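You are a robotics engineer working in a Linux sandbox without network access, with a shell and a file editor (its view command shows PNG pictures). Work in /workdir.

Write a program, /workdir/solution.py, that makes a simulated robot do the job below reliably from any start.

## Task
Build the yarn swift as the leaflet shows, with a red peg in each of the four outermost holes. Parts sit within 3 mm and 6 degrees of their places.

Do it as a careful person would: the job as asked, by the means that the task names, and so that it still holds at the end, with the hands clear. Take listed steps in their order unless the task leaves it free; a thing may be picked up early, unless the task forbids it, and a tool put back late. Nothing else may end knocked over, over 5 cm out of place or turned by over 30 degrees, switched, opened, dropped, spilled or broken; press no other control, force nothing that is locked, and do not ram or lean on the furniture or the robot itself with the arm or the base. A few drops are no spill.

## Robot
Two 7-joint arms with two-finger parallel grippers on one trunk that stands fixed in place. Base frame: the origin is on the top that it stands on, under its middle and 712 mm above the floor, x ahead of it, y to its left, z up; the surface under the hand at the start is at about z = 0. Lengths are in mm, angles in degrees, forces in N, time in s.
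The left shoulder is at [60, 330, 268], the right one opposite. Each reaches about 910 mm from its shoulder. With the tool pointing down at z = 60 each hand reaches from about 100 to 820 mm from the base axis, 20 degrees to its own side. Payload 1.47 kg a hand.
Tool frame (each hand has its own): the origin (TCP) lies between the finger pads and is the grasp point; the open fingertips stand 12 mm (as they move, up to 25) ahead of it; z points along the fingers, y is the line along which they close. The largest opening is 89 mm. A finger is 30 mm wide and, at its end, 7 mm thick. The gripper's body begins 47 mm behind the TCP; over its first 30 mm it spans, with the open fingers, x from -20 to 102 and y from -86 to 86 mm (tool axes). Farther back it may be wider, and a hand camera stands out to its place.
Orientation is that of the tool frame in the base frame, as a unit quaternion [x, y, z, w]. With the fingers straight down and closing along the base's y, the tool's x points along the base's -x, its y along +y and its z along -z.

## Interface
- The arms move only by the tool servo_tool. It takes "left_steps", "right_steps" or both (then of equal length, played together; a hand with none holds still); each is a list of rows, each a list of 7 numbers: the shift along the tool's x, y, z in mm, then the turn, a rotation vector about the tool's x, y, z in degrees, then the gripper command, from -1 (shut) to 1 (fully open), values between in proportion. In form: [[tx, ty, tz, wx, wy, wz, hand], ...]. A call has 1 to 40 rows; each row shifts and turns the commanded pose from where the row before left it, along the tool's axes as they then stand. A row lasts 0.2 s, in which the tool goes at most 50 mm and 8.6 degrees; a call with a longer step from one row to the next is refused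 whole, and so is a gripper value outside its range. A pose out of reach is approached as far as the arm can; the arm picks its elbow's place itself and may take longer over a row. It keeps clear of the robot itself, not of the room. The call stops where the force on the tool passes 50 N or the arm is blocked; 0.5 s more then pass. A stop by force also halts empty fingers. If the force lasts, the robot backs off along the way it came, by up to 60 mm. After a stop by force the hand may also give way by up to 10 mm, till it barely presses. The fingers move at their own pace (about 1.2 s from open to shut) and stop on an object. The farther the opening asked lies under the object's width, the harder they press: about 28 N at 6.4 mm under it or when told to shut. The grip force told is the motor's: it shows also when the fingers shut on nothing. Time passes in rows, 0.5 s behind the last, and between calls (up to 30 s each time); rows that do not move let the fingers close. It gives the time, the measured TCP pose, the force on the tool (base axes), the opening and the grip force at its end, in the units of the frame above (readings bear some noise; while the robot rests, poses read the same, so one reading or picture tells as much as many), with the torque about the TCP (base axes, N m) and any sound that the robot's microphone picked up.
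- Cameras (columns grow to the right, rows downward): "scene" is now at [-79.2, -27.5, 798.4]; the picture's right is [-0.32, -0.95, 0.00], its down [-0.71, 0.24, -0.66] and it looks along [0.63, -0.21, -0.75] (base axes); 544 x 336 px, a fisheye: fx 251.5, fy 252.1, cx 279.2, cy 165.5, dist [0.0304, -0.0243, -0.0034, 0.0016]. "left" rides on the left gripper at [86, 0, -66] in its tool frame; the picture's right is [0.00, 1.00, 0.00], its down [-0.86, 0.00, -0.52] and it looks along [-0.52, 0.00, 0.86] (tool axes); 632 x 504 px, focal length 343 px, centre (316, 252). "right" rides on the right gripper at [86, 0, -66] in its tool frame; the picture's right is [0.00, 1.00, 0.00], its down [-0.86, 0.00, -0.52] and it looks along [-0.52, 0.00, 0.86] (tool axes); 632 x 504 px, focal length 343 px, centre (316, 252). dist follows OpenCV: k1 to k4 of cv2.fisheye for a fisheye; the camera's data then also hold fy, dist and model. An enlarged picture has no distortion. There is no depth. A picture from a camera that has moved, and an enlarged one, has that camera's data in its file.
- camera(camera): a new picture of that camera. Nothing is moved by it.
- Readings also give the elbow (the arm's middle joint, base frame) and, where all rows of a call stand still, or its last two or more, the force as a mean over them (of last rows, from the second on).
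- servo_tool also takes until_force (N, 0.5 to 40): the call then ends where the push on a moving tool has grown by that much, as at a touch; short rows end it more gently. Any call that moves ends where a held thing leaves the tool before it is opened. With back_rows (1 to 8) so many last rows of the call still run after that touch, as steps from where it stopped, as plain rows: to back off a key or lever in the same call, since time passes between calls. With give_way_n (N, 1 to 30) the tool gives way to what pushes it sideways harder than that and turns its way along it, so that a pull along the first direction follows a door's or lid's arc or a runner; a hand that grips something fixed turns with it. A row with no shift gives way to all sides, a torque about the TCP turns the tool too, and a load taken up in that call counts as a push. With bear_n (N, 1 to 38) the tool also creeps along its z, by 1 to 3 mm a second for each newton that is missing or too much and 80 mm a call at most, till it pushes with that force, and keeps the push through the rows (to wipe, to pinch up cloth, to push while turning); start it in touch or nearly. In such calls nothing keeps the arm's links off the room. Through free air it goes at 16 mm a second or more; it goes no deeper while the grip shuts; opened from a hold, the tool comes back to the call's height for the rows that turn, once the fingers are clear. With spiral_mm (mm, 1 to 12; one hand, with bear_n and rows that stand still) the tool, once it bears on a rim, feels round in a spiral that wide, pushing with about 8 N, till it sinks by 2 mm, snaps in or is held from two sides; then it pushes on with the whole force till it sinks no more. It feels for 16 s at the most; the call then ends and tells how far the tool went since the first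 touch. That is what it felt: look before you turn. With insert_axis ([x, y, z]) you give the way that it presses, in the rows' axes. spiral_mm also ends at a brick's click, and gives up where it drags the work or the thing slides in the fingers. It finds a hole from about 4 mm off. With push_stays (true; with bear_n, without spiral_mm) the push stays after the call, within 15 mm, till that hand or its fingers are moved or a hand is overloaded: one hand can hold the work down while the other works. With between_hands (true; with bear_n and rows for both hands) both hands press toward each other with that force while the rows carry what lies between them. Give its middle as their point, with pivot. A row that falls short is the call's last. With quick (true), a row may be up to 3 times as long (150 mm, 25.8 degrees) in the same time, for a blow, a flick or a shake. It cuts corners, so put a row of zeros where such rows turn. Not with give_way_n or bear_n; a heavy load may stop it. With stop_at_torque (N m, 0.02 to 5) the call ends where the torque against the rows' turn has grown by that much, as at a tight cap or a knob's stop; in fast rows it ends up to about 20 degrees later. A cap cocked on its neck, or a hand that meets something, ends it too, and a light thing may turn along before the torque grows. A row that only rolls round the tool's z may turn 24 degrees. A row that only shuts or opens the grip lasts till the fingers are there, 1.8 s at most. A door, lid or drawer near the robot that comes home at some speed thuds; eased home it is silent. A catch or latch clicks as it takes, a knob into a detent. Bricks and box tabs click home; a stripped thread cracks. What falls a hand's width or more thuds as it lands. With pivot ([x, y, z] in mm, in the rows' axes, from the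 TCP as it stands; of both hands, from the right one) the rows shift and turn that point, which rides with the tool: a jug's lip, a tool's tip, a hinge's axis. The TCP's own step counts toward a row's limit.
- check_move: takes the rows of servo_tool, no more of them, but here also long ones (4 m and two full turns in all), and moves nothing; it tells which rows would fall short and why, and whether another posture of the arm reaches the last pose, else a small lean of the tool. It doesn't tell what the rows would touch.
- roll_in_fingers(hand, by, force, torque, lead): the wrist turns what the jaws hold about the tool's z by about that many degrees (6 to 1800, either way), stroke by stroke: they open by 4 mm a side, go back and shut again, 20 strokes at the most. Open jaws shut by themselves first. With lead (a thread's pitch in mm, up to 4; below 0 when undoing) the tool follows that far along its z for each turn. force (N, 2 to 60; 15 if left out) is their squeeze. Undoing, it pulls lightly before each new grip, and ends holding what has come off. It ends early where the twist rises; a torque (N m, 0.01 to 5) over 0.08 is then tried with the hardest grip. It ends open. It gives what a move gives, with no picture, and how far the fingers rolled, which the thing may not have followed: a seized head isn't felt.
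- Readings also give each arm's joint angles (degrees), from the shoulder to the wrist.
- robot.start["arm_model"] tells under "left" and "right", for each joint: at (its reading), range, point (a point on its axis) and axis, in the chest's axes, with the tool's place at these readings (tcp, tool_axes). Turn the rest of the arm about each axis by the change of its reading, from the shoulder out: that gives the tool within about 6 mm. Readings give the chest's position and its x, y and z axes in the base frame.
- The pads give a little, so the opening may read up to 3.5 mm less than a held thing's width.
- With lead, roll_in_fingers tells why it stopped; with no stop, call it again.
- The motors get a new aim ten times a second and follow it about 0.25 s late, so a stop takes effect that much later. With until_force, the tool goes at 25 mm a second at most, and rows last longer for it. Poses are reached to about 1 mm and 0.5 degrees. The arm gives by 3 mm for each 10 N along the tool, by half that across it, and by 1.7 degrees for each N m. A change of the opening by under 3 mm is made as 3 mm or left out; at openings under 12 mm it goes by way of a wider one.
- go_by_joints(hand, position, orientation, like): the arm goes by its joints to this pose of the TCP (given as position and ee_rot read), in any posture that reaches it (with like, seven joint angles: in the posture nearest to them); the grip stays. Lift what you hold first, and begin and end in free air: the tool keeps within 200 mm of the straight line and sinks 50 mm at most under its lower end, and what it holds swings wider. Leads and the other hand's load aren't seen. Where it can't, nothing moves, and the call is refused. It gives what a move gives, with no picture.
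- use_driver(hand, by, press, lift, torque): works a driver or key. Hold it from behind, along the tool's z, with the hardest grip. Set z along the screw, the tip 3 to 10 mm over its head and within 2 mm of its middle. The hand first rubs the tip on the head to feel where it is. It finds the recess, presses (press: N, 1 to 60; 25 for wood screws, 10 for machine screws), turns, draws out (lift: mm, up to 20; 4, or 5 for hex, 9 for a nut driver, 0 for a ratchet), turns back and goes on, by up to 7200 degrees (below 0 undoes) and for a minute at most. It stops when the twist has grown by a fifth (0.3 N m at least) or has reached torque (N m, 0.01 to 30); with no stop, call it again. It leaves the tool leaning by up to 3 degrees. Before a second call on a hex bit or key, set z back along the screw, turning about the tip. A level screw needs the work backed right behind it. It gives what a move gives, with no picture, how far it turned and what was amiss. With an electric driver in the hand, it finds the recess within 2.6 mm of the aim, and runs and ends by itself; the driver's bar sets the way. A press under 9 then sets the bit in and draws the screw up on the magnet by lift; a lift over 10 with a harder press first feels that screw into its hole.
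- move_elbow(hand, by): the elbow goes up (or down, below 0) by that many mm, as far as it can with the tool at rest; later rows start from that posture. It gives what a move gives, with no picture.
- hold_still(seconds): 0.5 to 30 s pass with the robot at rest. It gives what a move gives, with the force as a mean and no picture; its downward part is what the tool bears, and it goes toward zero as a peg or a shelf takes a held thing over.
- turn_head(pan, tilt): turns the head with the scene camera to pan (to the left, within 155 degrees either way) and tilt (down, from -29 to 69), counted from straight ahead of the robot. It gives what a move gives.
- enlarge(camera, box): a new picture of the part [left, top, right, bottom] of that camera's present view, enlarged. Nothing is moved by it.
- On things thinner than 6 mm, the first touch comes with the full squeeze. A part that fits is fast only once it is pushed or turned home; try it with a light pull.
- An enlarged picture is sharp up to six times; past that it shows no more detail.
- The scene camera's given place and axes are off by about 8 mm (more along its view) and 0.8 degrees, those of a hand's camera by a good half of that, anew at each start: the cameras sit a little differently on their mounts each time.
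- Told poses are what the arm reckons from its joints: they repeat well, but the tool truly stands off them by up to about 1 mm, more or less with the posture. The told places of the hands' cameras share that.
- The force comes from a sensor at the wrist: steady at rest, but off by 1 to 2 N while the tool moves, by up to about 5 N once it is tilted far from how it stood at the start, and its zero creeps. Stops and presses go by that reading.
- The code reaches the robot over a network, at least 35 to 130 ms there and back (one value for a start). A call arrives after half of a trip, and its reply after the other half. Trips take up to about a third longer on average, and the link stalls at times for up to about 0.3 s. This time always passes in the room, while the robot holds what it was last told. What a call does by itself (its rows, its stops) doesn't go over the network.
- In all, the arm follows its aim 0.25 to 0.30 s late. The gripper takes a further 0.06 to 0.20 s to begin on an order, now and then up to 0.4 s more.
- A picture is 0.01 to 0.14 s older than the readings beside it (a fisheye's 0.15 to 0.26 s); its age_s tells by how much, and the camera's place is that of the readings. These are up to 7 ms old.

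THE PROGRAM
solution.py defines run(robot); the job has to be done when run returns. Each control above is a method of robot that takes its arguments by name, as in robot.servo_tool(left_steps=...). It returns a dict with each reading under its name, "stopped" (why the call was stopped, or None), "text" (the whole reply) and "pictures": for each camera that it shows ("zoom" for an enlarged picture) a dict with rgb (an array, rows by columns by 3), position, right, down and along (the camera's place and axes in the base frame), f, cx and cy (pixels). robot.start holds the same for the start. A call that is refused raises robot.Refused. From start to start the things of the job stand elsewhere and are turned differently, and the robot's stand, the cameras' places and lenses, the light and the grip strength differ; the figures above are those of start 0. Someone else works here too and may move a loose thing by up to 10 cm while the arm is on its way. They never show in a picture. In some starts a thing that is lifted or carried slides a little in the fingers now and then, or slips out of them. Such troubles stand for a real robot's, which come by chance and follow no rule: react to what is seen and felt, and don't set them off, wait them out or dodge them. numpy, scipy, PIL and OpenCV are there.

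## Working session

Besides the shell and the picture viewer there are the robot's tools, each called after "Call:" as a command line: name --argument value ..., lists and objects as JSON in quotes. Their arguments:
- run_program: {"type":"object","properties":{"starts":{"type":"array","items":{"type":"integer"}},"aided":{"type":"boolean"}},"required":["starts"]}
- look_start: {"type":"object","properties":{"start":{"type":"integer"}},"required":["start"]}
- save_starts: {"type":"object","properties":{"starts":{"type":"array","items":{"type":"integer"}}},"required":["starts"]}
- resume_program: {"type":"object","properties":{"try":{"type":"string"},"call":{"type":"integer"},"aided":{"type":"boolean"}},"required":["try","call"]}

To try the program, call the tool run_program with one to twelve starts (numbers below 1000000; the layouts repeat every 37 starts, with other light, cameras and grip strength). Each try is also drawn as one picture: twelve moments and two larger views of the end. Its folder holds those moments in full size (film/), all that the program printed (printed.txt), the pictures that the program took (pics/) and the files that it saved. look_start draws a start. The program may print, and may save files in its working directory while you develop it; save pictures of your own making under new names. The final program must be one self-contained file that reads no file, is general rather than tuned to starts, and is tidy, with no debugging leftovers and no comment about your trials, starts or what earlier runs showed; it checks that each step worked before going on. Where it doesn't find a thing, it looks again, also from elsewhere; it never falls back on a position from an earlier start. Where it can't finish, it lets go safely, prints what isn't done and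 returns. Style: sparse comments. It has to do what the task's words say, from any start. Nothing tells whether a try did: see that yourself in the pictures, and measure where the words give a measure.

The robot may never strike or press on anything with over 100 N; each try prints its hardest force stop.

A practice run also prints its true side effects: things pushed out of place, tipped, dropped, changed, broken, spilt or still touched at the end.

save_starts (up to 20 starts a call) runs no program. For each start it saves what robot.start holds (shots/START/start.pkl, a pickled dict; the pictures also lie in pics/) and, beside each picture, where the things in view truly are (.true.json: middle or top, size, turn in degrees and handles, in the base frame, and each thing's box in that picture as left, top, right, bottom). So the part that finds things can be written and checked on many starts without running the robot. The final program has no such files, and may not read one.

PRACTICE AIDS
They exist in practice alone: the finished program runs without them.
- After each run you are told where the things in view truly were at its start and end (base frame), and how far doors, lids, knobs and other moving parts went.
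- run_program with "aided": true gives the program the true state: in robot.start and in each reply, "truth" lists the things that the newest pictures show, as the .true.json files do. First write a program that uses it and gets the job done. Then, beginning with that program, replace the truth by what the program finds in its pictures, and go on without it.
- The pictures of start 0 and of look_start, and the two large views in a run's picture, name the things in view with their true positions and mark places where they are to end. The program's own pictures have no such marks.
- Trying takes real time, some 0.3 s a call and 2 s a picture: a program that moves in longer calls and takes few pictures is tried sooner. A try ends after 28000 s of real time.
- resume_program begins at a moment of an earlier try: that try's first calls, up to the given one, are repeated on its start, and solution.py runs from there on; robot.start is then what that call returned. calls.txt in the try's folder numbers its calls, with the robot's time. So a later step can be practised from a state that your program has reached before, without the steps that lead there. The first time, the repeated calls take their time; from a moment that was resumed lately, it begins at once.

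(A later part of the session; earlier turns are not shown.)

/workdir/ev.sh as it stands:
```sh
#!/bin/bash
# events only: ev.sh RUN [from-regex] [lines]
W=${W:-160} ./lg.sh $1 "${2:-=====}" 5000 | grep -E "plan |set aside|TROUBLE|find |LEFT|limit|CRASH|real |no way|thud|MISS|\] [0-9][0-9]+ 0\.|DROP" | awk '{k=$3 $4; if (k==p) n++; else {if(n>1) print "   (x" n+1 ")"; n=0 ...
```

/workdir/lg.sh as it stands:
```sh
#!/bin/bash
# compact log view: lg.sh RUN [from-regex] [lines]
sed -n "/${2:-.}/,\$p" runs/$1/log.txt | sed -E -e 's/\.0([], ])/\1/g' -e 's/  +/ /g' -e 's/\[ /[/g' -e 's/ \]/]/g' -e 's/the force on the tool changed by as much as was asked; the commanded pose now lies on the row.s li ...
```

Call:
run_program --starts '[1,2,10,14,22,26,5,28]' --aided true

```text
start 1: the program ran to its end; ended at 503 s after 388 calls; force stops 0; side effects: none; picture: runs/022_start1/film.png
truly, at the start (base frame, mm): swift cross foot middle [364.0, 90.0, 18.0], turned -114.0 degrees; swift spindle middle [255.0, 50.0, 50.0], turned -90.0 degrees; swift collar middle [204.0, -283.0, 17.0], turned -179.0 degrees; plain swift arm middle [152.0, -70.0, 15.0], turned -105.0 degrees; teal swift arm middle [128.0, -592.0, 15.0], turned -74.0 degrees; swift peg middle [255.0, -480.0, 53.0], turned -90.0 degrees; swift peg middle [255.0, -565.0, 53.0], turned -90.0 degrees; swift peg middle [345.0, -480.0, 53.0], turned -90.0 degrees; swift peg middle [345.0, -565.0, 53.0], turned -90.0 degrees; jute pouch middle [635.0, 7.0, 310.0], turned -90.0 degrees; twine roll middle [623.0, -233.0, 246.0], turned -90.0 degrees; twine roll middle [623.0, -233.0, 322.0], turned -90.0 degrees; yarn swift leaflet middle [510.0, -250.0, 133.0], turned -90.0 degrees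; big clear tub middle [623.0, -297.0, 296.0], turned -90.0 degrees; twine roll middle [623.0, -297.0, 246.0], turned -90.0 degrees; twine roll middle [623.0, -297.0, 322.0], turned -90.0 degrees
truly, at the end (base frame, mm): swift cross foot middle [284.0, -249.0, 18.0], turned 180.0 degrees; swift spindle middle [283.0, -249.0, 54.0], turned -129.0 degrees; swift collar middle [284.0, -249.0, 41.0], turned 180.0 degrees; plain swift arm middle [283.0, -248.0, 61.0], turned 135.0 degrees; teal swift arm middle [283.0, -248.0, 61.0], turned 45.0 degrees; swift peg middle [399.0, -131.0, 101.0], turned -29.0 degrees; swift peg middle [400.0, -364.0, 101.0], turned -46.0 degrees; swift peg middle [167.0, -132.0, 101.0], turned 3.0 degrees; swift peg middle [168.0, -365.0, 101.0], turned -74.0 degrees; felt pen middle [612.0, 20.0, 302.0], turned -99.0 degrees; felt pen middle [612.0, 5.0, 302.0], turned 50.0 degrees; felt pen middle [612.0, -24.0, 298.0], turned 56.0 degrees; jute pouch middle [635.0, 7.0, 310.0], turned -90.0 degrees; paper towel roll middle [590.0, 533.0, 302.0], turned 90.0 degrees; sealed crayon case middle [625.0, 236.0, 422.0], turned -90.0 degrees; twine roll middle [623.0, -233.0, 246.0], turned -90.0 degrees
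truly, parts that move: left socket flap turns from 0 (shut) to 95 (open) degrees: -0 at the start, -0 to -0 on the way, -0 at the end
The yarn swift is built.

start 2: the program ran to its end; ended at 1052 s after 805 calls; force stops 0; side effects: none; picture: runs/022_start2/film.png
truly, at the start (base frame, mm): swift cross foot middle [328.0, -50.0, 18.0], turned 87.0 degrees; swift spindle middle [255.0, -50.0, 50.0], turned -90.0 degrees; swift collar middle [357.0, -307.0, 17.0], turned 37.0 degrees; plain swift arm middle [150.0, -155.0, 15.0], turned -90.0 degrees; teal swift arm middle [171.0, -499.0, 15.0], turned 177.0 degrees; swift peg middle [255.0, -580.0, 53.0], turned -90.0 degrees; swift peg middle [255.0, -665.0, 53.0], turned -90.0 degrees; swift peg middle [345.0, -580.0, 53.0], turned -90.0 degrees; swift peg middle [345.0, -665.0, 53.0], turned -90.0 degrees; felt pen middle [612.0, -124.0, 298.0], turned 56.0 degrees; jute pouch middle [635.0, -93.0, 310.0], turned -90.0 degrees; sealed crayon case middle [625.0, 137.0, 422.0], turned -90.0 degrees; twine roll middle [624.0, -333.0, 322.0], turned -90.0 degrees; twine roll middle [624.0, -333.0, 246.0], turned -90.0 degrees; yarn swift leaflet middle [510.0, -350.0, 133.0], turned -90.0 degrees; twine roll middle [624.0, -397.0, 322.0], turned -90.0 degrees
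truly, at the end (base frame, mm): swift cross foot middle [286.0, -350.0, 18.0], turned 0.0 degrees; swift spindle middle [286.0, -350.0, 54.0], turned -147.0 degrees; swift collar middle [286.0, -349.0, 41.0], turned 17.0 degrees; plain swift arm middle [286.0, -350.0, 61.0], turned 135.0 degrees; teal swift arm middle [285.0, -350.0, 61.0], turned -135.0 degrees; swift peg middle [403.0, -467.0, 101.0], turned -21.0 degrees; swift peg middle [169.0, -234.0, 101.0], turned -141.0 degrees; swift peg middle [402.0, -234.0, 103.0], turned -38.0 degrees; swift peg middle [167.0, -466.0, 99.0], turned 107.0 degrees; paper towel roll middle [590.0, 433.0, 302.0], turned 90.0 degrees; jute pouch middle [635.0, -93.0, 310.0], turned -90.0 degrees; sealed crayon case middle [625.0, 137.0, 422.0], turned -90.0 degrees; twine roll middle [624.0, -333.0, 246.0], turned -90.0 degrees; left socket flap middle [578.0, 400.0, 4.0], turned to -0.0 degrees (shut 0.0, open 95.0); yarn swift leaflet middle [510.0, -350.0, 133.0], turned -90.0 degrees
truly, parts that move: left socket flap turns from 0 (shut) to 95 (open) degrees: -0 at the start, -0 to -0 on the way, -0 at the end
Looking again: the peg sits too far askew in the fingers
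The yarn swift is built.

start 10: the program ran to its end; ended at 964 s after 716 calls; force stops 0; side effects: none; picture: runs/022_start10/film.png
truly, at the start (base frame, mm): swift cross foot middle [401.0, 547.0, 17.0], turned 0.0 degrees; swift spindle middle [255.0, 550.0, 50.0], turned -90.0 degrees; swift collar middle [267.0, 606.0, 17.0], turned 162.0 degrees; plain swift arm middle [115.0, 453.0, 15.0], turned 7.0 degrees; teal swift arm middle [219.0, -122.0, 15.0], turned -1.0 degrees; swift peg middle [255.0, 20.0, 53.0], turned -90.0 degrees; swift peg middle [255.0, -65.0, 53.0], turned -90.0 degrees; swift peg middle [345.0, 20.0, 53.0], turned -90.0 degrees; swift peg middle [345.0, -65.0, 53.0], turned -90.0 degrees; twine roll middle [624.0, 139.0, 246.0], turned -90.0 degrees; coloured pencil middle [617.0, -71.0, 307.0], turned 117.0 degrees; twine roll middle [624.0, 139.0, 322.0], turned -90.0 degrees; coloured pencil middle [610.0, -84.0, 308.0], turned -141.0 degrees; coloured pencil middle [610.0, -101.0, 308.0], turned -133.0 degrees; coloured pencil middle [620.0, -97.0, 308.0], turned -8.0 degrees; jute pouch middle [635.0, -92.0, 310.0], turned -90.0 degrees
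truly, at the end (base frame, mm): swift cross foot middle [286.0, 249.0, 18.0], turned 0.0 degrees; swift spindle middle [286.0, 249.0, 54.0], turned -170.0 degrees; swift collar middle [285.0, 249.0, 41.0], turned 80.0 degrees; plain swift arm middle [286.0, 249.0, 61.0], turned -46.0 degrees; teal swift arm middle [286.0, 249.0, 61.0], turned 45.0 degrees; swift peg middle [402.0, 366.0, 101.0], turned -12.0 degrees; swift peg middle [169.0, 132.0, 101.0], turned -68.0 degrees; swift peg middle [401.0, 130.0, 101.0], turned -68.0 degrees; swift peg middle [415.0, 171.0, 43.0], turned -1.0 degrees; felt pen middle [613.0, 536.0, 298.0], turned -100.0 degrees; felt pen middle [612.0, 520.0, 302.0], turned -99.0 degrees; felt pen middle [612.0, 505.0, 302.0], turned 50.0 degrees; felt pen middle [612.0, 476.0, 298.0], turned 56.0 degrees; felt pen middle [629.0, 487.0, 295.0], turned -165.0 degrees; felt pen middle [627.0, 475.0, 302.0], turned 152.0 degrees; jute pouch middle [635.0, 507.0, 310.0], turned -90.0 degrees
Looking again: stopped in row 5 (left hand): the held thing left the tool; the commanded pose is now the measured one
Looking again: the fingers didn't shut on what they were to take
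Not done: peg.

start 14: the program ran to its end; ended at 543 s after 443 calls; force stops 0; side effects: none; picture: runs/022_start14/film.png
truly, at the start (base frame, mm): swift cross foot middle [340.0, 3.0, 18.0], turned -101.0 degrees; swift spindle middle [255.0, 50.0, 50.0], turned -90.0 degrees; swift collar middle [117.0, -246.0, 15.0], turned -169.0 degrees; plain swift arm middle [148.0, 30.0, 15.0], turned -104.0 degrees; teal swift arm middle [173.0, -544.0, 15.0], turned 92.0 degrees; swift peg middle [255.0, -480.0, 53.0], turned -90.0 degrees; swift peg middle [255.0, -565.0, 53.0], turned -90.0 degrees; swift peg middle [345.0, -565.0, 53.0], turned -90.0 degrees; felt pen middle [623.0, 43.0, 298.0], turned 55.0 degrees; jute pouch middle [635.0, 7.0, 310.0], turned -90.0 degrees; twine roll middle [624.0, -233.0, 322.0], turned -90.0 degrees; twine roll middle [624.0, -233.0, 246.0], turned -90.0 degrees; twine roll middle [624.0, -297.0, 322.0], turned -90.0 degrees; sealed crayon case middle [625.0, 237.0, 422.0], turned -90.0 degrees; big clear tub middle [624.0, -297.0, 296.0], turned -90.0 degrees; big tub lid middle [624.0, -297.0, 394.0], turned -90.0 degrees
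truly, at the end (base frame, mm): swift cross foot middle [284.0, -249.0, 18.0], turned 180.0 degrees; swift spindle middle [285.0, -249.0, 54.0], turned -135.0 degrees; swift collar middle [284.0, -249.0, 41.0], turned 157.0 degrees; plain swift arm middle [285.0, -249.0, 61.0], turned 135.0 degrees; teal swift arm middle [285.0, -249.0, 61.0], turned -135.0 degrees; swift peg middle [402.0, -133.0, 99.0], turned -16.0 degrees; swift peg middle [402.0, -364.0, 101.0], turned -45.0 degrees; swift peg middle [167.0, -133.0, 101.0], turned 3.0 degrees; swift peg middle [168.0, -365.0, 103.0], turned -74.0 degrees; coloured pencil middle [610.0, -563.0, 308.0], turned -167.0 degrees; coloured pencil middle [610.0, -601.0, 308.0], turned -133.0 degrees; coloured pencil middle [610.0, -620.0, 308.0], turned -146.0 degrees; coloured pencil middle [617.0, -570.0, 307.0], turned 117.0 degrees; coloured pencil middle [616.0, -628.0, 307.0], turned -155.0 degrees; jute pouch middle [635.0, -592.0, 310.0], turned -90.0 degrees; coloured pencil middle [652.0, -603.0, 310.0], turned 95.0 degrees
truly, parts that move: left socket flap turns from 0 (shut) to 95 (open) degrees: -0 at the start, -0 to -0 on the way, -0 at the end
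Looking again: stopped in row 5 (right hand): the held thing left the tool; the commanded pose is now the measured one
The yarn swift is built.

start 22: the program ran to its end; ended at 481 s after 422 calls; force stops 0; side effects: none; picture: runs/022_start22/film.png
truly, at the start (base frame, mm): swift cross foot middle [353.0, 107.0, 18.0], turned -178.0 degrees; swift spindle middle [255.0, 50.0, 50.0], turned -90.0 degrees; swift collar middle [186.0, -147.0, 17.0], turned -118.0 degrees; plain swift arm middle [77.0, -63.0, 12.0], turned -102.0 degrees; teal swift arm middle [162.0, -492.0, 15.0], turned -91.0 degrees; swift peg middle [255.0, -480.0, 53.0], turned -90.0 degrees; swift peg middle [255.0, -565.0, 53.0], turned -90.0 degrees; swift peg middle [345.0, -565.0, 53.0], turned -90.0 degrees; jute pouch middle [635.0, 7.0, 310.0], turned -90.0 degrees; twine roll middle [623.0, -233.0, 246.0], turned -90.0 degrees; twine roll middle [623.0, -233.0, 322.0], turned -90.0 degrees; yarn swift leaflet middle [510.0, -250.0, 133.0], turned -90.0 degrees; twine roll middle [623.0, -297.0, 246.0], turned -90.0 degrees; big clear tub middle [623.0, -297.0, 296.0], turned -90.0 degrees; twine roll middle [623.0, -297.0, 322.0], turned -90.0 degrees; big tub lid middle [623.0, -297.0, 394.0], turned -90.0 degrees
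truly, at the end (base frame, mm): swift cross foot middle [285.0, -250.0, 18.0], turned -180.0 degrees; swift spindle middle [285.0, -249.0, 54.0], turned -135.0 degrees; swift collar middle [285.0, -249.0, 41.0], turned -148.0 degrees; plain swift arm middle [285.0, -249.0, 61.0], turned 135.0 degrees; teal swift arm middle [285.0, -249.0, 61.0], turned 45.0 degrees; swift peg middle [401.0, -132.0, 101.0], turned -28.0 degrees; swift peg middle [402.0, -365.0, 101.0], turned -44.0 degrees; swift peg middle [169.0, -132.0, 101.0], turned 1.0 degrees; swift peg middle [169.0, -366.0, 101.0], turned -75.0 degrees; felt pen middle [612.0, 20.0, 302.0], turned -99.0 degrees; felt pen middle [612.0, 5.0, 302.0], turned 50.0 degrees; felt pen middle [612.0, -24.0, 298.0], turned 56.0 degrees; felt pen middle [629.0, -13.0, 295.0], turned -165.0 degrees; jute pouch middle [635.0, 7.0, 310.0], turned -90.0 degrees; paper towel roll middle [590.0, 533.0, 302.0], turned 90.0 degrees; sealed crayon case middle [625.0, 236.0, 422.0], turned -90.0 degrees
truly, parts that move: left socket flap turns from 0 (shut) to 95 (open) degrees: -0 at the start, -0 to -0 on the way, -0 at the end
The yarn swift is built.

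start 26: the program ran to its end; ended at 474 s after 356 calls; force stops 0; side effects: none; picture: runs/022_start26/film.png
truly, at the start (base frame, mm): swift cross foot middle [301.0, 136.0, 17.0], turned 179.0 degrees; swift spindle middle [255.0, 50.0, 50.0], turned -90.0 degrees; swift collar middle [285.0, 2.0, 17.0], turned 122.0 degrees; plain swift arm middle [150.0, -55.0, 15.0], turned -90.0 degrees; teal swift arm middle [178.0, -528.0, 15.0], turned -80.0 degrees; swift peg middle [255.0, -480.0, 53.0], turned -90.0 degrees; swift peg middle [255.0, -565.0, 53.0], turned -90.0 degrees; swift peg middle [345.0, -565.0, 53.0], turned -90.0 degrees; felt pen middle [612.0, 5.0, 302.0], turned 50.0 degrees; felt pen middle [629.0, -13.0, 295.0], turned -165.0 degrees; felt pen middle [612.0, 20.0, 302.0], turned -99.0 degrees; felt pen middle [613.0, 36.0, 298.0], turned -100.0 degrees; jute pouch middle [635.0, 7.0, 310.0], turned -90.0 degrees; felt pen middle [623.0, 43.0, 298.0], turned 55.0 degrees; twine roll middle [624.0, -233.0, 246.0], turned -90.0 degrees; twine roll middle [624.0, -233.0, 322.0], turned -90.0 degrees
truly, at the end (base frame, mm): swift cross foot middle [284.0, -249.0, 18.0], turned -180.0 degrees; swift spindle middle [284.0, -249.0, 54.0], turned -134.0 degrees; swift collar middle [284.0, -249.0, 41.0], turned 85.0 degrees; plain swift arm middle [284.0, -249.0, 61.0], turned 135.0 degrees; teal swift arm middle [284.0, -249.0, 61.0], turned 45.0 degrees; swift peg middle [400.0, -133.0, 101.0], turned -15.0 degrees; swift peg middle [400.0, -366.0, 101.0], turned -46.0 degrees; swift peg middle [168.0, -132.0, 101.0], turned 0.0 degrees; swift peg middle [168.0, -366.0, 101.0], turned -75.0 degrees;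 felt pen middle [612.0, 20.0, 302.0], turned -99.0 degrees; felt pen middle [612.0, 5.0, 302.0], turned 50.0 degrees; felt pen middle [612.0, -24.0, 298.0], turned 56.0 degrees; felt pen middle [629.0, -13.0, 295.0], turned -165.0 degrees; jute pouch middle [635.0, 7.0, 310.0], turned -90.0 degrees; paper towel roll middle [590.0, 533.0, 302.0], turned 90.0 degrees; sealed crayon case middle [625.0, 237.0, 422.0], turned -90.0 degrees
truly, parts that move: left socket flap turns from 0 (shut) to 95 (open) degrees: -0 at the start, -0 to -0 on the way, -0 at the end
Looking again: the cross foot isn't where it was seen
The yarn swift is built.

start 5: the program ran to its end; ended at 451 s after 346 calls; force stops 0; side effects: none; picture: runs/022_start5/film.png
truly, at the start (base frame, mm): swift cross foot middle [351.0, -316.0, 18.0], turned -87.0 degrees; swift spindle middle [255.0, -50.0, 50.0], turned -90.0 degrees; swift collar middle [336.0, -27.0, 17.0], turned 8.0 degrees; plain swift arm middle [129.0, -62.0, 15.0], turned 83.0 degrees; teal swift arm middle [149.0, -589.0, 15.0], turned 73.0 degrees; swift peg middle [255.0, -580.0, 53.0], turned -90.0 degrees; swift peg middle [255.0, -665.0, 53.0], turned -90.0 degrees; swift peg middle [345.0, -580.0, 53.0], turned -90.0 degrees; swift peg middle [345.0, -665.0, 53.0], turned -90.0 degrees; felt pen middle [613.0, -64.0, 298.0], turned -100.0 degrees; felt pen middle [612.0, -80.0, 302.0], turned -99.0 degrees; felt pen middle [612.0, -95.0, 302.0], turned 50.0 degrees; felt pen middle [612.0, -124.0, 298.0], turned 56.0 degrees; jute pouch middle [635.0, -93.0, 310.0], turned -90.0 degrees; felt pen middle [629.0, -113.0, 295.0], turned -165.0 degrees; sealed crayon case middle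 [625.0, 137.0, 422.0], turned -90.0 degrees
truly, at the end (base frame, mm): swift cross foot middle [285.0, -350.0, 18.0], turned 0.0 degrees; swift spindle middle [285.0, -350.0, 54.0], turned -149.0 degrees; swift collar middle [285.0, -350.0, 41.0], turned -46.0 degrees; plain swift arm middle [285.0, -350.0, 61.0], turned -45.0 degrees; teal swift arm middle [285.0, -350.0, 61.0], turned -135.0 degrees; swift peg middle [401.0, -233.0, 101.0], turned -15.0 degrees; swift peg middle [169.0, -232.0, 101.0], turned 12.0 degrees; swift peg middle [401.0, -467.0, 101.0], turned -75.0 degrees; swift peg middle [169.0, -467.0, 101.0], turned -91.0 degrees; paper towel roll middle [590.0, 433.0, 302.0], turned 90.0 degrees; jute pouch middle [635.0, -93.0, 310.0], turned -90.0 degrees; sealed crayon case middle [625.0, 137.0, 422.0], turned -90.0 degrees; left socket flap middle [578.0, 400.0, 4.0], turned to -0.0 degrees (shut 0.0, open 95.0); yarn swift leaflet middle [510.0, -350.0, 133.0], turned -90.0 degrees
truly, parts that move: left socket flap turns from 0 (shut) to 95 (open) degrees: -0 at the start, -0 to -0 on the way, -0 at the end
The yarn swift is built.

start 28: the program ran to its end; ended at 456 s after 374 calls; force stops 0; side effects: none; picture: runs/022_start28/film.png
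truly, at the start (base frame, mm): swift cross foot middle [397.0, 70.0, 17.0], turned 9.0 degrees; swift spindle middle [255.0, 50.0, 50.0], turned -90.0 degrees; swift collar middle [323.0, -46.0, 17.0], turned 104.0 degrees; plain swift arm middle [150.0, -55.0, 15.0], turned -90.0 degrees; teal swift arm middle [202.0, -414.0, 15.0], turned -177.0 degrees; swift peg middle [255.0, -480.0, 53.0], turned -90.0 degrees; swift peg middle [255.0, -565.0, 53.0], turned -90.0 degrees; swift peg middle [345.0, -480.0, 53.0], turned -90.0 degrees; swift peg middle [345.0, -565.0, 53.0], turned -90.0 degrees; jute pouch middle [635.0, 7.0, 310.0], turned -90.0 degrees; twine roll middle [624.0, -233.0, 322.0], turned -90.0 degrees; twine roll middle [624.0, -233.0, 246.0], turned -90.0 degrees; twine roll middle [624.0, -297.0, 322.0], turned -90.0 degrees; big tub lid middle [624.0, -297.0, 394.0], turned -90.0 degrees; big clear tub middle [624.0, -297.0, 296.0], turned -90.0 degrees; twine roll middle [624.0, -297.0, 246.0], turned -90.0 degrees
truly, at the end (base frame, mm): swift cross foot middle [285.0, -250.0, 18.0], turned 0.0 degrees; swift spindle middle [285.0, -249.0, 54.0], turned -135.0 degrees; swift collar middle [285.0, -249.0, 41.0], turned 73.0 degrees; plain swift arm middle [284.0, -249.0, 61.0], turned 135.0 degrees; teal swift arm middle [284.0, -249.0, 61.0], turned -135.0 degrees; swift peg middle [400.0, -133.0, 102.0], turned -14.0 degrees; swift peg middle [400.0, -367.0, 101.0], turned -46.0 degrees; swift peg middle [169.0, -131.0, 101.0], turned 0.0 degrees; swift peg middle [168.0, -367.0, 100.0], turned -74.0 degrees; felt pen middle [613.0, 36.0, 298.0], turned -100.0 degrees; felt pen middle [612.0, 20.0, 302.0], turned -99.0 degrees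; felt pen middle [612.0, 5.0, 302.0], turned 50.0 degrees; felt pen middle [612.0, -24.0, 298.0], turned 56.0 degrees; jute pouch middle [635.0, 7.0, 310.0], turned -90.0 degrees; paper towel roll middle [590.0, 533.0, 302.0], turned 90.0 degrees; sealed crayon case middle [625.0, 237.0, 422.0], turned -90.0 degrees
truly, parts that move: left socket flap turns from 0 (shut) to 95 (open) degrees: -0 at the start, -0 to -0 on the way, -0 at the end
The yarn swift is built.
```

```bash
cd /workdir && for s in 2 10 14; do echo == $s; ./ev.sh 022_start$s ===== 45; done
```

```text
== 2
[44 78] set aside collar
[45 78] plan collar 0.1 0 24 [0. 0. 30.] [4.4 297.6 34.5 34.9 -0.3 -1.3] [-71.3 296.1 33.9 26.3 -0. 0.] z 109
[77 121] plan cross foot 1.5 0 24 [0. 0. 30.] [50. 420.9 32. 36.5 0.2 0.1] [-4.4 269.2 32.7 4.3 -0. -0.] z 107
[106 157] plan spindle 0 0 24 [0. 0. 50.] [55.1 341.2 83.2 4.9 1. 0.7] [-5.1 225.3 86.6 5.2 -0. -0.] z 133
[126 179] locate spindle [53 54] 55 0.79 [0. -0. 0. 0. -0. 0.] T [285 -350 77] -150.0/0 e[-1.6 -0.1 -1.3]
[141 194] plan collar 0 0 24 [0. 0. 30.] [-71.3 296.4 35. -3.7 0.2 -0.1] [-5.1 226.3 57.9 -9.9 -0. 0.] z 140
[173 233] plan plain arm 1.6 0 24 [26. 15. 30.] [67.2 232.6 32.7 22.8 -0.2 0.2] [-10.7 257.4 79. -34.3 -0. 0.] z 283
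[205 276] plan teal arm 1.3 0 24 [0. 0. 30.] [-48.8 228. 33.2 45.4 -1.1 -1.3] [1.8 252.8 79.2 43. -0. -0.] z 173
[237 313] plan peg 0 0 24 [0. 0. 45.] [-52.1 317.4 86.3 -7.9 -0.2 -0.2] [15.8 356.3 134.3 -1.2 -0. 0.] z 206
[257 340] TROUBLE the peg sits too far askew in the fingers
[288 373] MISS collar [131 132 133 134] 1 0.56 [0.2 -0.8 -0.4 0.1 -0. -0.] T [285 -350 41] 12.0/0 e[0.9 -0.2 -0.2]
[289 373] plan peg 0 0 24 [0. 0. 45.] [-52. 318.1 86.3 7. -0.2 -0.2] [15.8 356.5 133.7 13.8 -0. -0.] z 206
[321 416] plan peg 0.5 0 24 [0. 0. 45.] [-41.3 379.3 86.3 -3.7 -0.4 0.2] [-22.1 367.1 134. -8.7 0. -0.] z 151
   (x4)
[415 526] .servo_tool None thud thud [171.9 -469.3 135.8] [-0.6 0 -0.6] 21.2
[443 551] MISS peg [207 208 209 210] 1 0.04 [0.6 3.4 -0.2 0.7 -0.4 0.] T [193 -370 37] -117.0/90 e[211.3 139.5 64.1]
[443 551] MISS peg [207 208 209 210] 1 0.09 [3. -4. -0.6 0.2 -0.6 -0.] T [169 -467 100] -90.0/1 e[237. -6.4 1.]
   (x4)
[443 551] find peg 8 0.85 T [169 -467 100] -90.0/1 e[143.9 -26.5 -83.5]
[443 551] MISS peg [207 208 209 210] 7 0.26 [81.6 -426.2 -47.9 -0.4 0. 45.1] T [169 -467 100] -90.0/1 e[83.4 -193.5 -46.9]
[443 551] find peg 8 0.78 T [193 -370 37] -117.0/90 e[1.6 -0.4 1.4]
[443 551] MISS peg [207 208 209 210] 7 0.27 [82. -426.2 -47.9 -0.4 -0.4 45.1] T [169 -467 100] -90.0/1 e[83.8 -193.6 -46.8]
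[443 551] find peg 8 0.70 T [53 -94 11] 35.0/89 e[0.5 -0.6 0.1]
[443 551] no way [53.5 -94.6 200. 66.5 167.3 0.] False
[443 551] no way [53.5 -94.6 200. 165.3 71.2 0.] False
   (x3)
[451 570] no plan peg 156 0 0.0
[452 570] plan peg 4.7 0 24 [0. 0. 30.] [-38.6 309.5 32.7 108.1 -1.2 -0.4] [33.3 221.2 245.4 -8.3 -2.9 0.4] z 108
[479 620] plan peg 0.2 0 24 [0. 0. 30.] [31.4 280.7 291. -51.4 -0. 0.] [15.3 357.3 134.1 -45.7 -0. 0.] z 321
[513 664] no plan peg 11 0 0.0
[513 664] no plan peg 11 11 0.0
   (x3)
[513 664] set aside peg
[514 664] plan peg 10.5 0 24 [0. 30. 70.] [-15.8 127.9 63.7 -10.9 2.7 13.9] [44.2 268.7 42. -44. 11.2 10.] z 154
[545 698] no plan peg 314 0 0.0
[546 698] plan peg 2.9 0 24 [0. 0. 30.] [48.3 252.5 32.6 -48.7 0.7 0.6] [33.3 215.2 245.5 -8.3 0. -0.] z 63
[573 740] plan peg 2.4 0 24 [0. 0. 30.] [31.4 280.7 291. -96.4 -0. 0.] [-22.2 365.4 134. -54. -0. -0.] z 321
   (x3)
[645 823] no plan peg 32 0 0.0
[645 823] no plan peg 32 0 0.0
[646 823] plan peg 11.4 0 24 [0. 0. 30.] [86.2 204.2 27. -143.8 -0.7 0.9] [30.4 346.5 245.4 -5.4 -4.9 0.5] z 57
[673 871] plan peg 3.2 0 24 [0. 0. 30.] [31.4 280.7 291. -51.4 11.7 9.4] [42.1 144.3 133.3 -26.8 6.8 13.4] z 321
[725 932] MISS peg [325 326 327 328] 1 0.02 [-3.5 4.1 -0.2 0.8 0.8 0.] T [247 -544 17] -41.0/89 e[-82.6 79.5 79.1]
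[725 932] MISS peg [325 326 327 328] 5 0.25 [175.4 -193.3 -47.8 1.1 0.3 134.9] T [247 -544 17] -41.0/89 e[97.1 -116.5 35.8]
[725 932] find peg 8 0.88 T [247 -544 17] -41.0/89 e[0.5 -0.6 0.1]
== 10
[52 88] MISS cross foot [11 12 13 14 15] 1 0.21 [6.4 -0.1 -1.2 0.3 -0.7 -0.7] T [401 547 17] 0.0/3 e[-109.8 -298.2 -0.6]
[52 88] find cross foot 8 0.64 T [401 547 17] 0.0/3 e[-0.1 -1.2 0.2]
[61 105] plan cross foot 2.6 0 24 [0. 0. 30.] [35.8 368.6 32.9 -35.9 1.8 2.2] [-24.1 199.1 32. 24.1 -0. -0.] z 173
[105 155] plan spindle 0 0 24 [0. 0. 50.] [48.3 293.9 83.3 -3.3 0.4 -0.1] [-19.9 238.4 86.4 -10.1 -0. 0.] z 133
[137 192] plan collar 0 0 24 [0. 0. 30.] [53. 344.6 34.4 -3.5 -0.5 0.2] [-19.9 238. 56.7 -10.1 0. -0.] z 109
[169 233] plan plain arm 4 0 24 [0. 0. 30.] [53.4 158. 37. -46.5 9.7 8.9] [-23.5 275. 80.8 -21.6 5.5 13.9] z 142
[204 272] plan teal arm 1.8 0 24 [0. 0. 30.] [-75.2 468. 32.4 74.1 -0.1 -0.4] [-28.9 223.9 78.7 73.4 -0. -0.] z 172
[242 316] plan peg 0 0 24 [0. 0. 45.] [-58. 366.7 85.1 -2. 0.3 -0.1] [5.7 344.3 133.9 -6.3 -0. -0.] z 205
[274 356] plan peg 0.5 0 24 [0. 0. 45.] [-47.5 421.6 85.9 2.5 -0.1 -0.1] [-30.2 393.9 133.8 0. -0. 0.] z 151
   (x4)
[393 487] MISS peg [184 185 186 187] 1 0.15 [-2. -5.3 0.2 -0.9 0.6 -0.] T [400 491 14] -67.0/94 e[-1.6 -128.5 90.9]
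[393 487] MISS peg [184 185 186 187] 1 0.19 [-2.6 5.5 -0.5 -0.5 0.9 0.] T [375 83 17] 128.0/89 e[25.3 55. 83.7]
   (x3)
[393 487] find peg 8 0.91 T [400 491 14] -67.0/94 e[0.6 -0.6 -0.2]
[393 487] MISS peg [184 185 186 187] 6 0.34 [-143.9 -196. -47.7 1.4 -0.2 44.4] T [375 83 17] 128.0/89 e[-116. -145.5 36.]
[393 487] find peg 8 0.89 T [375 83 17] 128.0/89 e[-0.5 -0.9 -0.7]
[393 487] no plan peg 44 0 0.0
[393 487] no plan peg 44 33 0.0
   (x3)
[393 487] set aside peg
[394 487] plan peg 3.4 0 24 [0. 0. 30.] [24.4 337.9 32. 7.7 -0.5 3.8] [25.3 277.2 31.9 34.6 -1.7 -1.2] z 62
[422 527] no plan peg 304 0 0.0
[423 527] plan peg 1.3 0 24 [0. 0. 30.] [31.5 334.4 33.1 28.2 0.8 -1.4] [-30.3 334.4 245.5 5.3 -0. -0.] z 63
[434 543] .servo_tool r5 LEFT THE TOOL [346.8 505.3 64.1] [0.4 0.4 0] 0.0
[434 543] TROUBLE r5 LEFT THE TOOL 
[450 562] MISS peg [206 207 208 209] 1 0.30 [1.4 0.9 -0.2 -0.3 0.2 -0.3] T [342 498 17] -27.0/89 e[-7.7 -14.3 -0.1]
[450 562] MISS peg [206 207 208 209] 6 0.30 [-149.5 -196. -47.9 0.7 -0.7 44.3] T [375 83 17] 128.0/89 e[-121.7 -145.3 35.8]
[450 562] find peg 8 0.89 T [342 498 17] -27.0/89 e[0.4 -0.6 0.2]
[450 562] no plan peg 295 0 0.0
[451 562] plan peg 2.9 0 24 [0. 0. 30.] [33.4 361.7 34.3 25.1 1. -2.2] [-30.2 346.3 245.5 5.2 0.7 0.1] z 64
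[478 617] plan peg 2.6 0 24 [0. 0. 30.] [-31.4 280.7 291. 51.4 -0. -0.] [6.2 342.5 133.8 39.5 -0. -0.] z 321
[505 657] .servo_tool None thud thud [400.8 368 135.6] [0.3 0.3 0.2] 21.2
[527 679] no plan peg 118 0 0.0
[528 679] plan peg 5.4 0 12 [0. 0. 30.] [-41.9 394.3 32.3 -101.7 -1.1 0.2] [-30.4 334.4 245.5 5.4 0.6 0.1] z 107
[555 728] plan peg 0.4 0 24 [0. 0. 30.] [-31.4 280.7 291. 66.4 -0. -0.] [-30.6 392.2 133.6 59.3 -0. -0.] z 321
[604 788] MISS peg [268 269 270 271] 1 0.22 [-4.2 4.9 0.4 0.3 -0.1 -0.] T [402 131 101] -68.0/0 e[-237.1 6.1 0.3]
[604 788] MISS peg [268 269 270 271] 1 0.32 [-2.3 -3.5 0.9 -0.4 0.3 0.] T [251 508 17] -123.0/89 e[-82.8 -144. 86.2]
   (x3)
[604 788] find peg 8 0.88 T [251 508 17] -123.0/89 e[0.2 -0.4 -0.6]
[604 788] MISS peg [268 269 270 271] 6 0.30 [88.2 -428.6 -47.8 0.7 -0.3 45.6] T [402 131 101] -68.0/0 e[-143.1 -193.5 -48.2]
[604 788] find peg 8 0.60 T [415 171 43] -2.0/37 e[0.2 -1. 5.7]
[612 803] no plan peg 164 0 0.0
[613 803] plan peg 17.9 0 7 [0. 0. 30.] [50.7 253.7 42.6 97.8 16. 2.2] [-30.1 344.7 255.5 5.3 0.1 -15.1] z 73
[623 824] TROUBLE the fingers didn't shut on what they were to take
[639 846] no plan peg 174 0 0.0
== 14
[53 92] plan cross foot 2.7 0 24 [0. 0. 30.] [46.9 397.8 32.5 32. 0.5 0.2] [23.7 198.9 32.6 -23.7 -0. 0.] z 107
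[68 114] .servo_tool r5 LEFT THE TOOL [326.5 -81.1 108.1] [0.1 -0.5 0.4] 14.5
[68 114] TROUBLE r5 LEFT THE TOOL 
[84 132] MISS cross foot [25 26 27 28] 1 0.35 [0.6 -0.5 -4.3 1. 0.2 -0.2] T [341 3 18] -101.0/0 e[0.3 -0.9 25.7]
[84 132] MISS cross foot [25 26 27 28] 1 0.20 [5. -0.1 -2.3 0.5 -0. -0.1] T [341 3 18] -101.0/0 e[-50.8 -253.4 -2.3]
[84 132] find cross foot 8 0.86 T [341 3 18] -101.0/0 e[-0.4 -0.1 -0.1]
[85 132] plan cross foot 1.5 0 24 [0. 0. 30.] [52.4 473.6 32.3 26.6 0.4 0.3] [16.6 279.9 32.4 -16.5 -0. 0.] z 107
[115 173] plan spindle 0 0 24 [0. 0. 50.] [62.8 427.3 83.2 -2.9 0.4 0.1] [19.9 238.5 86.4 -4.4 -0. -0.] z 133
[155 209] plan collar 3.8 4 24 [0. 0. 30.] [58.3 102.4 36.2 2.7 -12.8 23.3] [20. 241.5 60.8 10.1 -5.3 29.5] z 66
[181 242] locate collar [75 76] 55 0.75 [-0.1 -0. -0. -0.1 0.1 0.] T [283 -250 41] 157.0/0 e[0.5 0.2 0.5]
[187 249] plan plain arm 1.7 0 24 [0. 0. 30.] [76.3 410.8 31.8 -0.1 0.8 0.1] [12. 257.2 78.4 -56.6 -0. 0.] z 172
[216 284] plan teal arm 3.3 0 12 [0. 0. 30.] [-57.6 207.4 32.1 -30.5 -0.7 0.5] [15. 203.5 79.4 30. -0. -0.] z 282
[245 322] plan peg 0 0 24 [0. 0. 45.] [-37.7 245.6 85.6 -7.3 -0.2 -0.3] [30.2 396. 134.3 -0.1 -0. 0.] z 206
[277 361] plan peg 0 0 24 [0. 0. 45.] [-27.8 321.9 86.1 -2.2 -0.1 -0.2] [61.7 223.4 133.2 -1. -0. 0.] z 206
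   (x5)
[443 543] MISS collar [197 198 199 200] 1 0.56 [-0.2 0.9 -0.1 0.1 -0. -0.] T [284 -249 41] 157.0/0 e[0.2 -0. -0.9]
[443 543] real 656 cpu 63 pictures 201
```

```bash
cd /workdir && ./lg.sh 022_start2 "^.38[0-9] " 45
```

```text
[382 483] locate peg [181 182] 1 0.89 [-0. 0. 0. 0.1 -0. 0.] T [168 -234 120] 16.0/1 e[-0.7 -0.6 -0.6]
[382 483] swift bottom foot 2 0.85 [-0.1 0.2 -0.1 -0. 0. 0.] T [285 -350 18] -90.0/0 e[0.7 -0.6 0.1]
[382 483] swift plain arm 4 0.92 [0. -0.1 -0. -0. -0.1 0.] T [285 -350 61] 136.0/0 e[0. -0. 0.4]
[382 483] swift plain arm 2 0.97 [0. 0. -0. 0. 0. 0.] T [285 -350 61] 136.0/0 e[0.1 0. 0.3]
[382 483] align [-0.6 -0.3 -0.] 0.1
[385 488] locate peg [183 184] 1 0.95 [-0. 0. -0. 0.2 -0. -0.] T [168 -235 103] 16.0/1 e[-0.9 -0.4 -1.1]
[385 488] swift bottom foot 2 0.87 [0.3 -0.1 -0. 0. -0. 0.] T [285 -350 18] -90.0/0 e[1. -0.7 0.1]
[385 488] swift plain arm 4 0.88 [0.7 -0.2 0.2 -0.3 -0.3 0.5] T [285 -351 61] 136.0/0 e[1. 0.7 0.6]
[385 488] swift plain arm 2 0.95 [-0.2 0.1 -0. 0.2 0.1 -0.3] T [285 -351 61] 136.0/0 e[0.8 0.8 0.6]
[385 488] lowered False [-0.2 -0.6 0.] [0.2 -0. 0.3 -0.1 0.2 -0.2]
[385 488] straighten [2.1 1.3 -0.]
[388 490] locate peg [185 186] 1 0.93 [0.1 0. 0.1 0.1 -0.2 -0.] T [170 -233 102] 16.0/1 e[-0.3 -0.5 -0.2]
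[388 490] swift bottom foot 2 0.86 [-0.2 -0. 0.3 -0. 0. -0.] T [285 -350 18] -90.0/0 e[0.8 -0.7 0.3]
[388 490] swift plain arm 4 0.84 [0.8 -0.2 0. -0.2 -0.2 -0.4] T [285 -351 61] 135.0/0 e[1.4 0.6 0.8]
[388 490] swift plain arm 2 0.93 [-0.4 0.1 0.1 0.2 0.2 -0.4] T [285 -351 61] 135.0/0 e[1.1 0.7 0.9]
[388 490] straighten [-0.5 -0.4 0.]
[392 494] swift bottom foot 2 0.76 [0.1 -0.3 -0.1 -0. 0. -0.] T [285 -350 18] -90.0/0 e[0.9 -1. 0.2]
[392 494] swift plain arm 5 0.92 [-0.3 0. -0.4 -0.2 0.2 -0.1] T [285 -351 61] 135.0/0 e[0.9 0.3 0.4]
[392 494] swift plain arm 3 0.96 [-0.2 -0. 0. -0.1 0.2 -0.1] T [285 -351 61] 135.0/0 e[0.7 0.3 0.5]
[392 494] locate peg [187 188] 1 0.97 [-0.7 -0.6 -1.2 0.6 -0.3 -0.6] T [170 -233 101] 14.0/0 e[-0.5 -0.7 -0.6]
[393 496] ===== peg
[394 496] plan peg 1.9 0 24 [0. 0. 45.] [-49.6 440.1 86. 4.6 -1.4 15.2] [-51.4 175.5 134. 6.5 -1.7 14.9] z 131
[399 503] locate peg [189 190] 1 0.96 [0.7 -0.1 0.5 0.3 -0.1 -0.] T [345 -665 53] -90.0/0 e[0.6 -0.3 0.6]
[402 506] locate peg [189 190 191 192] 1 0.97 [-0.1 0. -0. 0.1 0.1 0.] T [345 -665 53] -90.0/0 e[0.4 -0.3 0.5]
[404 511] shut 21.2 22 [0.5 -0.1 0.2 0.2 0.1 0.1]
[407 513] locate peg [193 194] 1 0.91 [-0.9 0.5 -0.6 -1.1 -0.3 -0.1] T [345 -666 98] -90.0/0 e[-0.9 1. -0.4]
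[411 518] locate peg [195 196] 1 0.94 [-0.2 0.4 -0.1 -0. -0.3 0.] T [170 -467 147] -90.0/0 e[-0.2 0.3 -1.2]
[411 518] swift bottom foot 2 0.79 [-0. 0.8 -0.2 0. 0. -0.1] T [285 -350 18] -90.0/0 e[0.9 -0.2 0.1]
[411 518] swift plain arm 5 0.93 [0. -1.2 0.1 0.8 -0.5 -0.3] T [285 -351 61] 135.0/0 e[0.7 -0.1 0.4]
[411 518] swift teal arm 2 0.98 [-0.6 -0.2 0.1 -0.5 -0.1 0.4] T [285 -351 61] -135.0/0 e[0.5 0.1 0.]
[411 518] align [-1. -0.8 -26.8] 0.3
[414 521] locate peg [197 198] 1 0.94 [-0. -0. -0.1 -0.5 -0.3 -0.] T [170 -468 119] -90.0/0 e[-1. 0.4 -0.7]
[414 521] swift bottom foot 2 0.88 [-0.1 -0.1 0. -0. 0. 0.1] T [285 -350 18] -90.0/0 e[0.8 -0.3 0.1]
[414 521] swift plain arm 5 0.94 [0.1 -0. -0.1 -0.1 0.2 -0.] T [285 -351 61] 135.0/0 e[0.7 -0.3 0.4]
[414 521] swift teal arm 2 0.92 [-0.2 0.2 0. -0. -0.2 0.1] T [285 -351 61] -135.0/0 e[0.3 0.2 -0.]
[414 521] align [-0.4 0.1 0.7] 0.7
[415 526] .servo_tool None thud thud [171.9 -469.3 135.8] [-0.6 0 -0.6] 21.2
[417 526] locate peg [199 200] 1 0.98 [1.5 -0.9 0.4 -1.2 -2.2 0.] T [172 -469 103] -90.0/2 e[-0.3 0.9 -0.8]
[417 526] swift bottom foot 2 0.90 [0.3 0.4 0.3 0. 0. -0.] T [285 -350 18] -90.0/0 e[1.1 0.1 0.4]
[417 526] swift plain arm 5 0.73 [2.3 1.2 -0.4 0.5 0.9 0.9] T [288 -350 61] 136.0/1 e[0.3 0.3 0.2]
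[417 526] swift teal arm 2 0.91 [0.1 -0.1 -0.1 -0.1 -0.2 -0.2] T [288 -350 61] -134.0/0 e[0. 0.6 -0.3]
[417 526] lowered False [1.1 0.1 0.4] [-1.5 -0.2 1.5 -1.4 -2.7 -0.8]
[417 526] straighten [-2.4 1.7 -0.]
[420 528] locate peg [201 202] 1 0.95 [-0.8 0.1 -0.1 -0.2 1. -0.1] T [169 -467 102] -90.0/1 e[-1. 0.9 -0.4]
[420 528] swift bottom foot 2 0.55 [0.5 0.3 0. -0. -0. -0.] T [286 -350 18] -90.0/0 e[0.6 0.4 0.4]
```

```bash
cd /workdir && ./lg.sh 022_start10 "^.34[5-9] " 28; echo; ./lg.sh 022_start10 "^.49[5-9] " 22
```

```text
[349 435] locate peg [166 167] 1 0.96 [-0.2 0. 0.8 0.1 0.1 0.] T [345 -65 53] -90.0/0 e[-0.7 -1.1 0.2]
[352 438] locate peg [166 167 168 169] 1 0.97 [0. -0.2 0.4 0.2 0.1 0.] T [345 -65 53] -90.0/0 e[-0.7 -1.3 0.6]
[354 443] shut 21.2 22 [0.7 -0.1 -0.3 0.3 -0.2 -0.2]
[357 445] locate peg [170 171] 1 0.96 [-1.1 0.4 -0.7 -0.2 -0.4 -0.4] T [345 -65 98] -90.0/0 e[-1.3 -0.9 0.]
[361 453] locate peg [172 173] 1 0.95 [-0.3 -0. -1.3 0.1 -0.1 0.] T [166 365 143] -16.0/0 e[-0.5 -0.6 -0.]
[361 453] swift bottom foot 2 0.94 [-0.1 -0.3 -0.1 0. -0. 0.] T [284 250 18] -90.0/0 e[-0.3 -0.7 -1.]
[361 453] swift plain arm 5 0.88 [0.1 0.1 -0.2 -0.1 -0.9 -0.7] T [286 249 61] -45.0/0 e[-0.4 -0.6 -0.2]
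[361 453] swift plain arm 2 0.99 [-0. -0. -0.1 0. 0. -0.] T [286 249 61] -45.0/0 e[-0.4 -0.6 -0.2]
[361 453] align [3.8 1.1 -24.2] 0.8
[364 456] locate peg [174 175] 1 0.95 [-0.1 -0.1 -0.1 -0.1 -0.2 -0.] T [170 366 119] -17.0/0 e[0.1 -0.9 -0.2]
[364 456] swift bottom foot 2 0.78 [0.1 -0.4 0. -0. 0. -0.] T [284 250 18] -90.0/0 e[-0.2 -1. -1.]
[364 456] swift plain arm 5 0.98 [-0.1 0. -0.1 0.1 0.1 -0.] T [286 249 61] -45.0/0 e[-0.4 -1. -0.3]
[364 456] swift plain arm 2 0.98 [-0. -0. -0.1 0. 0. -0.] T [286 249 61] -45.0/0 e[-0.4 -1. -0.4]
[364 456] align [-1.1 0.2 -0.2] 0.7
[367 458] locate peg [176 177] 1 0.95 [-0. 0.1 0. 0.1 0.1 0.] T [170 366 119] -17.0/0 e[-0.7 -0.8 -0.3]
[367 458] swift bottom foot 2 0.84 [-0. -0. 0. -0. -0. -0.1] T [284 250 18] -90.0/0 e[-0.2 -1.1 -0.9]
[367 458] swift plain arm 5 0.98 [-0.1 0. -0.1 0.1 -0. 0.] T [286 249 61] -45.0/0 e[-0.5 -1. -0.5]
[367 458] swift plain arm 2 0.98 [-0. -0. -0.1 0. 0. -0.] T [286 249 61] -45.0/0 e[-0.6 -1.1 -0.6]
[367 458] align [0. 0.1 -0.3] 0.1
[370 463] locate peg [178 179] 1 0.98 [0.1 -0. 0. -0.1 0. -0.] T [169 366 101] -18.0/0 e[-0.3 -1.3 0.2]
[370 463] swift bottom foot 2 0.78 [-0.1 -0.1 0.2 0. 0. -0.1] T [284 250 18] -90.0/0 e[-0.4 -1.2 -0.8]
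[370 463] swift plain arm 5 0.97 [-0.2 0.3 -0.1 0.4 -0.3 0.3] T [286 249 61] -45.0/0 e[-0.9 -0.9 -0.5]
[370 463] swift plain arm 2 0.97 [-0. -0. -0.1 0. -0. -0.] T [286 249 61] -45.0/0 e[-1. -0.9 -0.6]
[370 463] lowered False [-0.7 -0.6 0.3] [-0. -0.3 0.8 0.1 0. -0.5]
[370 463] straighten [-2.6 -0.1 -0.]
[373 465] locate peg [180 181] 1 0.96 [-0.1 0. 0.1 0. 0.1 0.] T [167 365 101] -18.0/0 e[-0.6 -0.2 0.4]
[373 465] swift bottom foot 2 0.84 [-0. -0.1 0.1 0. -0. -0.1] T [284 250 18] -90.0/0 e[-0.4 -1.2 -0.7]
[373 465] swift plain arm 5 0.98 [-0.7 0.8 -0.1 0. 0. 0.6] T [285 250 61] -44.0/0 e[-0.6 -1.2 -0.5]

[498 646] locate peg [224 225] 1 0.93 [-0.2 -0.2 -0.2 0.1 0.1 -0.] T [399 368 146] -9.0/0 e[0.5 -0.6 -0.2]
[498 646] swift bottom foot 2 0.88 [-0.1 0.1 -0.3 -0. -0. 0.] T [284 250 18] -90.0/0 e[0.1 -1.1 -0.8]
[498 646] swift plain arm 4 0.98 [0.2 -0.2 0.3 -0.1 0.2 0.] T [285 250 61] -44.0/0 e[-0.1 -0.9 -0.3]
[498 646] swift teal arm 2 0.99 [0.1 0.1 0.1 -0. -0.1 -0.] T [285 250 61] 46.0/0 e[0.4 -1.1 -0.1]
[498 646] align [1.1 -0.7 -26.9] 0.3
[501 650] locate peg [226 227] 1 0.96 [0.1 0.1 0.1 -0.1 0. -0.] T [401 368 119] -9.0/0 e[0.2 -1.6 -0.]
[501 650] swift bottom foot 2 0.92 [0.1 -0.3 -0.1 0. 0. 0.] T [284 250 18] -90.0/0 e[0.2 -1.4 -0.9]
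[501 650] swift plain arm 4 0.97 [0. -0.1 0.1 -0.1 0.1 -0.] T [285 250 61] -44.0/0 e[0.1 -1.3 -0.2]
[501 650] swift teal arm 2 0.99 [0.1 0.1 0.1 0. -0. -0.] T [285 250 61] 46.0/0 e[0.6 -1.4 -0.]
[501 650] align [-0.2 0.6 0.] 0.4
[504 652] locate peg [228 229] 1 0.94 [-0. 0. -0.1 0.1 -0.1 -0.] T [401 368 119] -8.0/0 e[-0.1 -0.6 -0.7]
[504 652] swift bottom foot 2 0.91 [-0.1 0.4 -0.2 0. -0. -0.] T [284 250 18] -90.0/0 e[0.1 -1. -1.1]
[504 652] swift plain arm 4 0.97 [-0.1 -0.1 -0.1 -0. 0. 0.] T [285 250 61] -44.0/0 e[-0.1 -1. -0.5]
[504 652] swift teal arm 2 0.95 [-0. 0. 0.1 -0. 0. -0.] T [285 250 61] 46.0/0 e[0.4 -1. -0.2]
[504 652] align [-0.2 -0.3 0.5] 0.3
[505 657] .servo_tool None thud thud [400.8 368 135.6] [0.3 0.3 0.2] 21.2
[507 657] locate peg [230 231] 1 0.94 [-0.7 0.8 0.5 0.8 1.4 -0.] T [400 369 103] -9.0/1 e[0.5 -0.8 0.3]
[507 657] swift bottom foot 2 0.90 [1.6 -1.3 0.4 -0. 0. 0.] T [286 249 18] -90.0/0 e[-0.3 -1.3 -0.7]
[507 657] swift plain arm 4 0.71 [-1.9 1.7 -0.3 0.5 -0.7 -2.9] T [285 250 61] -47.0/0 e[-0.3 -0.6 -0.4]
[507 657] swift teal arm 2 0.59 [-0.1 0.2 0. 0. -0.1 -0.1] T [285 251 63] 43.0/5 e[0. -1.4 -2.]
[507 657] lowered False [0.3 0. 1.5] [-6. 6.4 2.3 0.7 1.4 3.3]
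[510 662] locate peg [232 233] 1 0.93 [-0.1 -0.1 -0.1 -0. 0. -0.] T [399 368 123] -9.0/1 e[1.1 -0.8 -0.]
```

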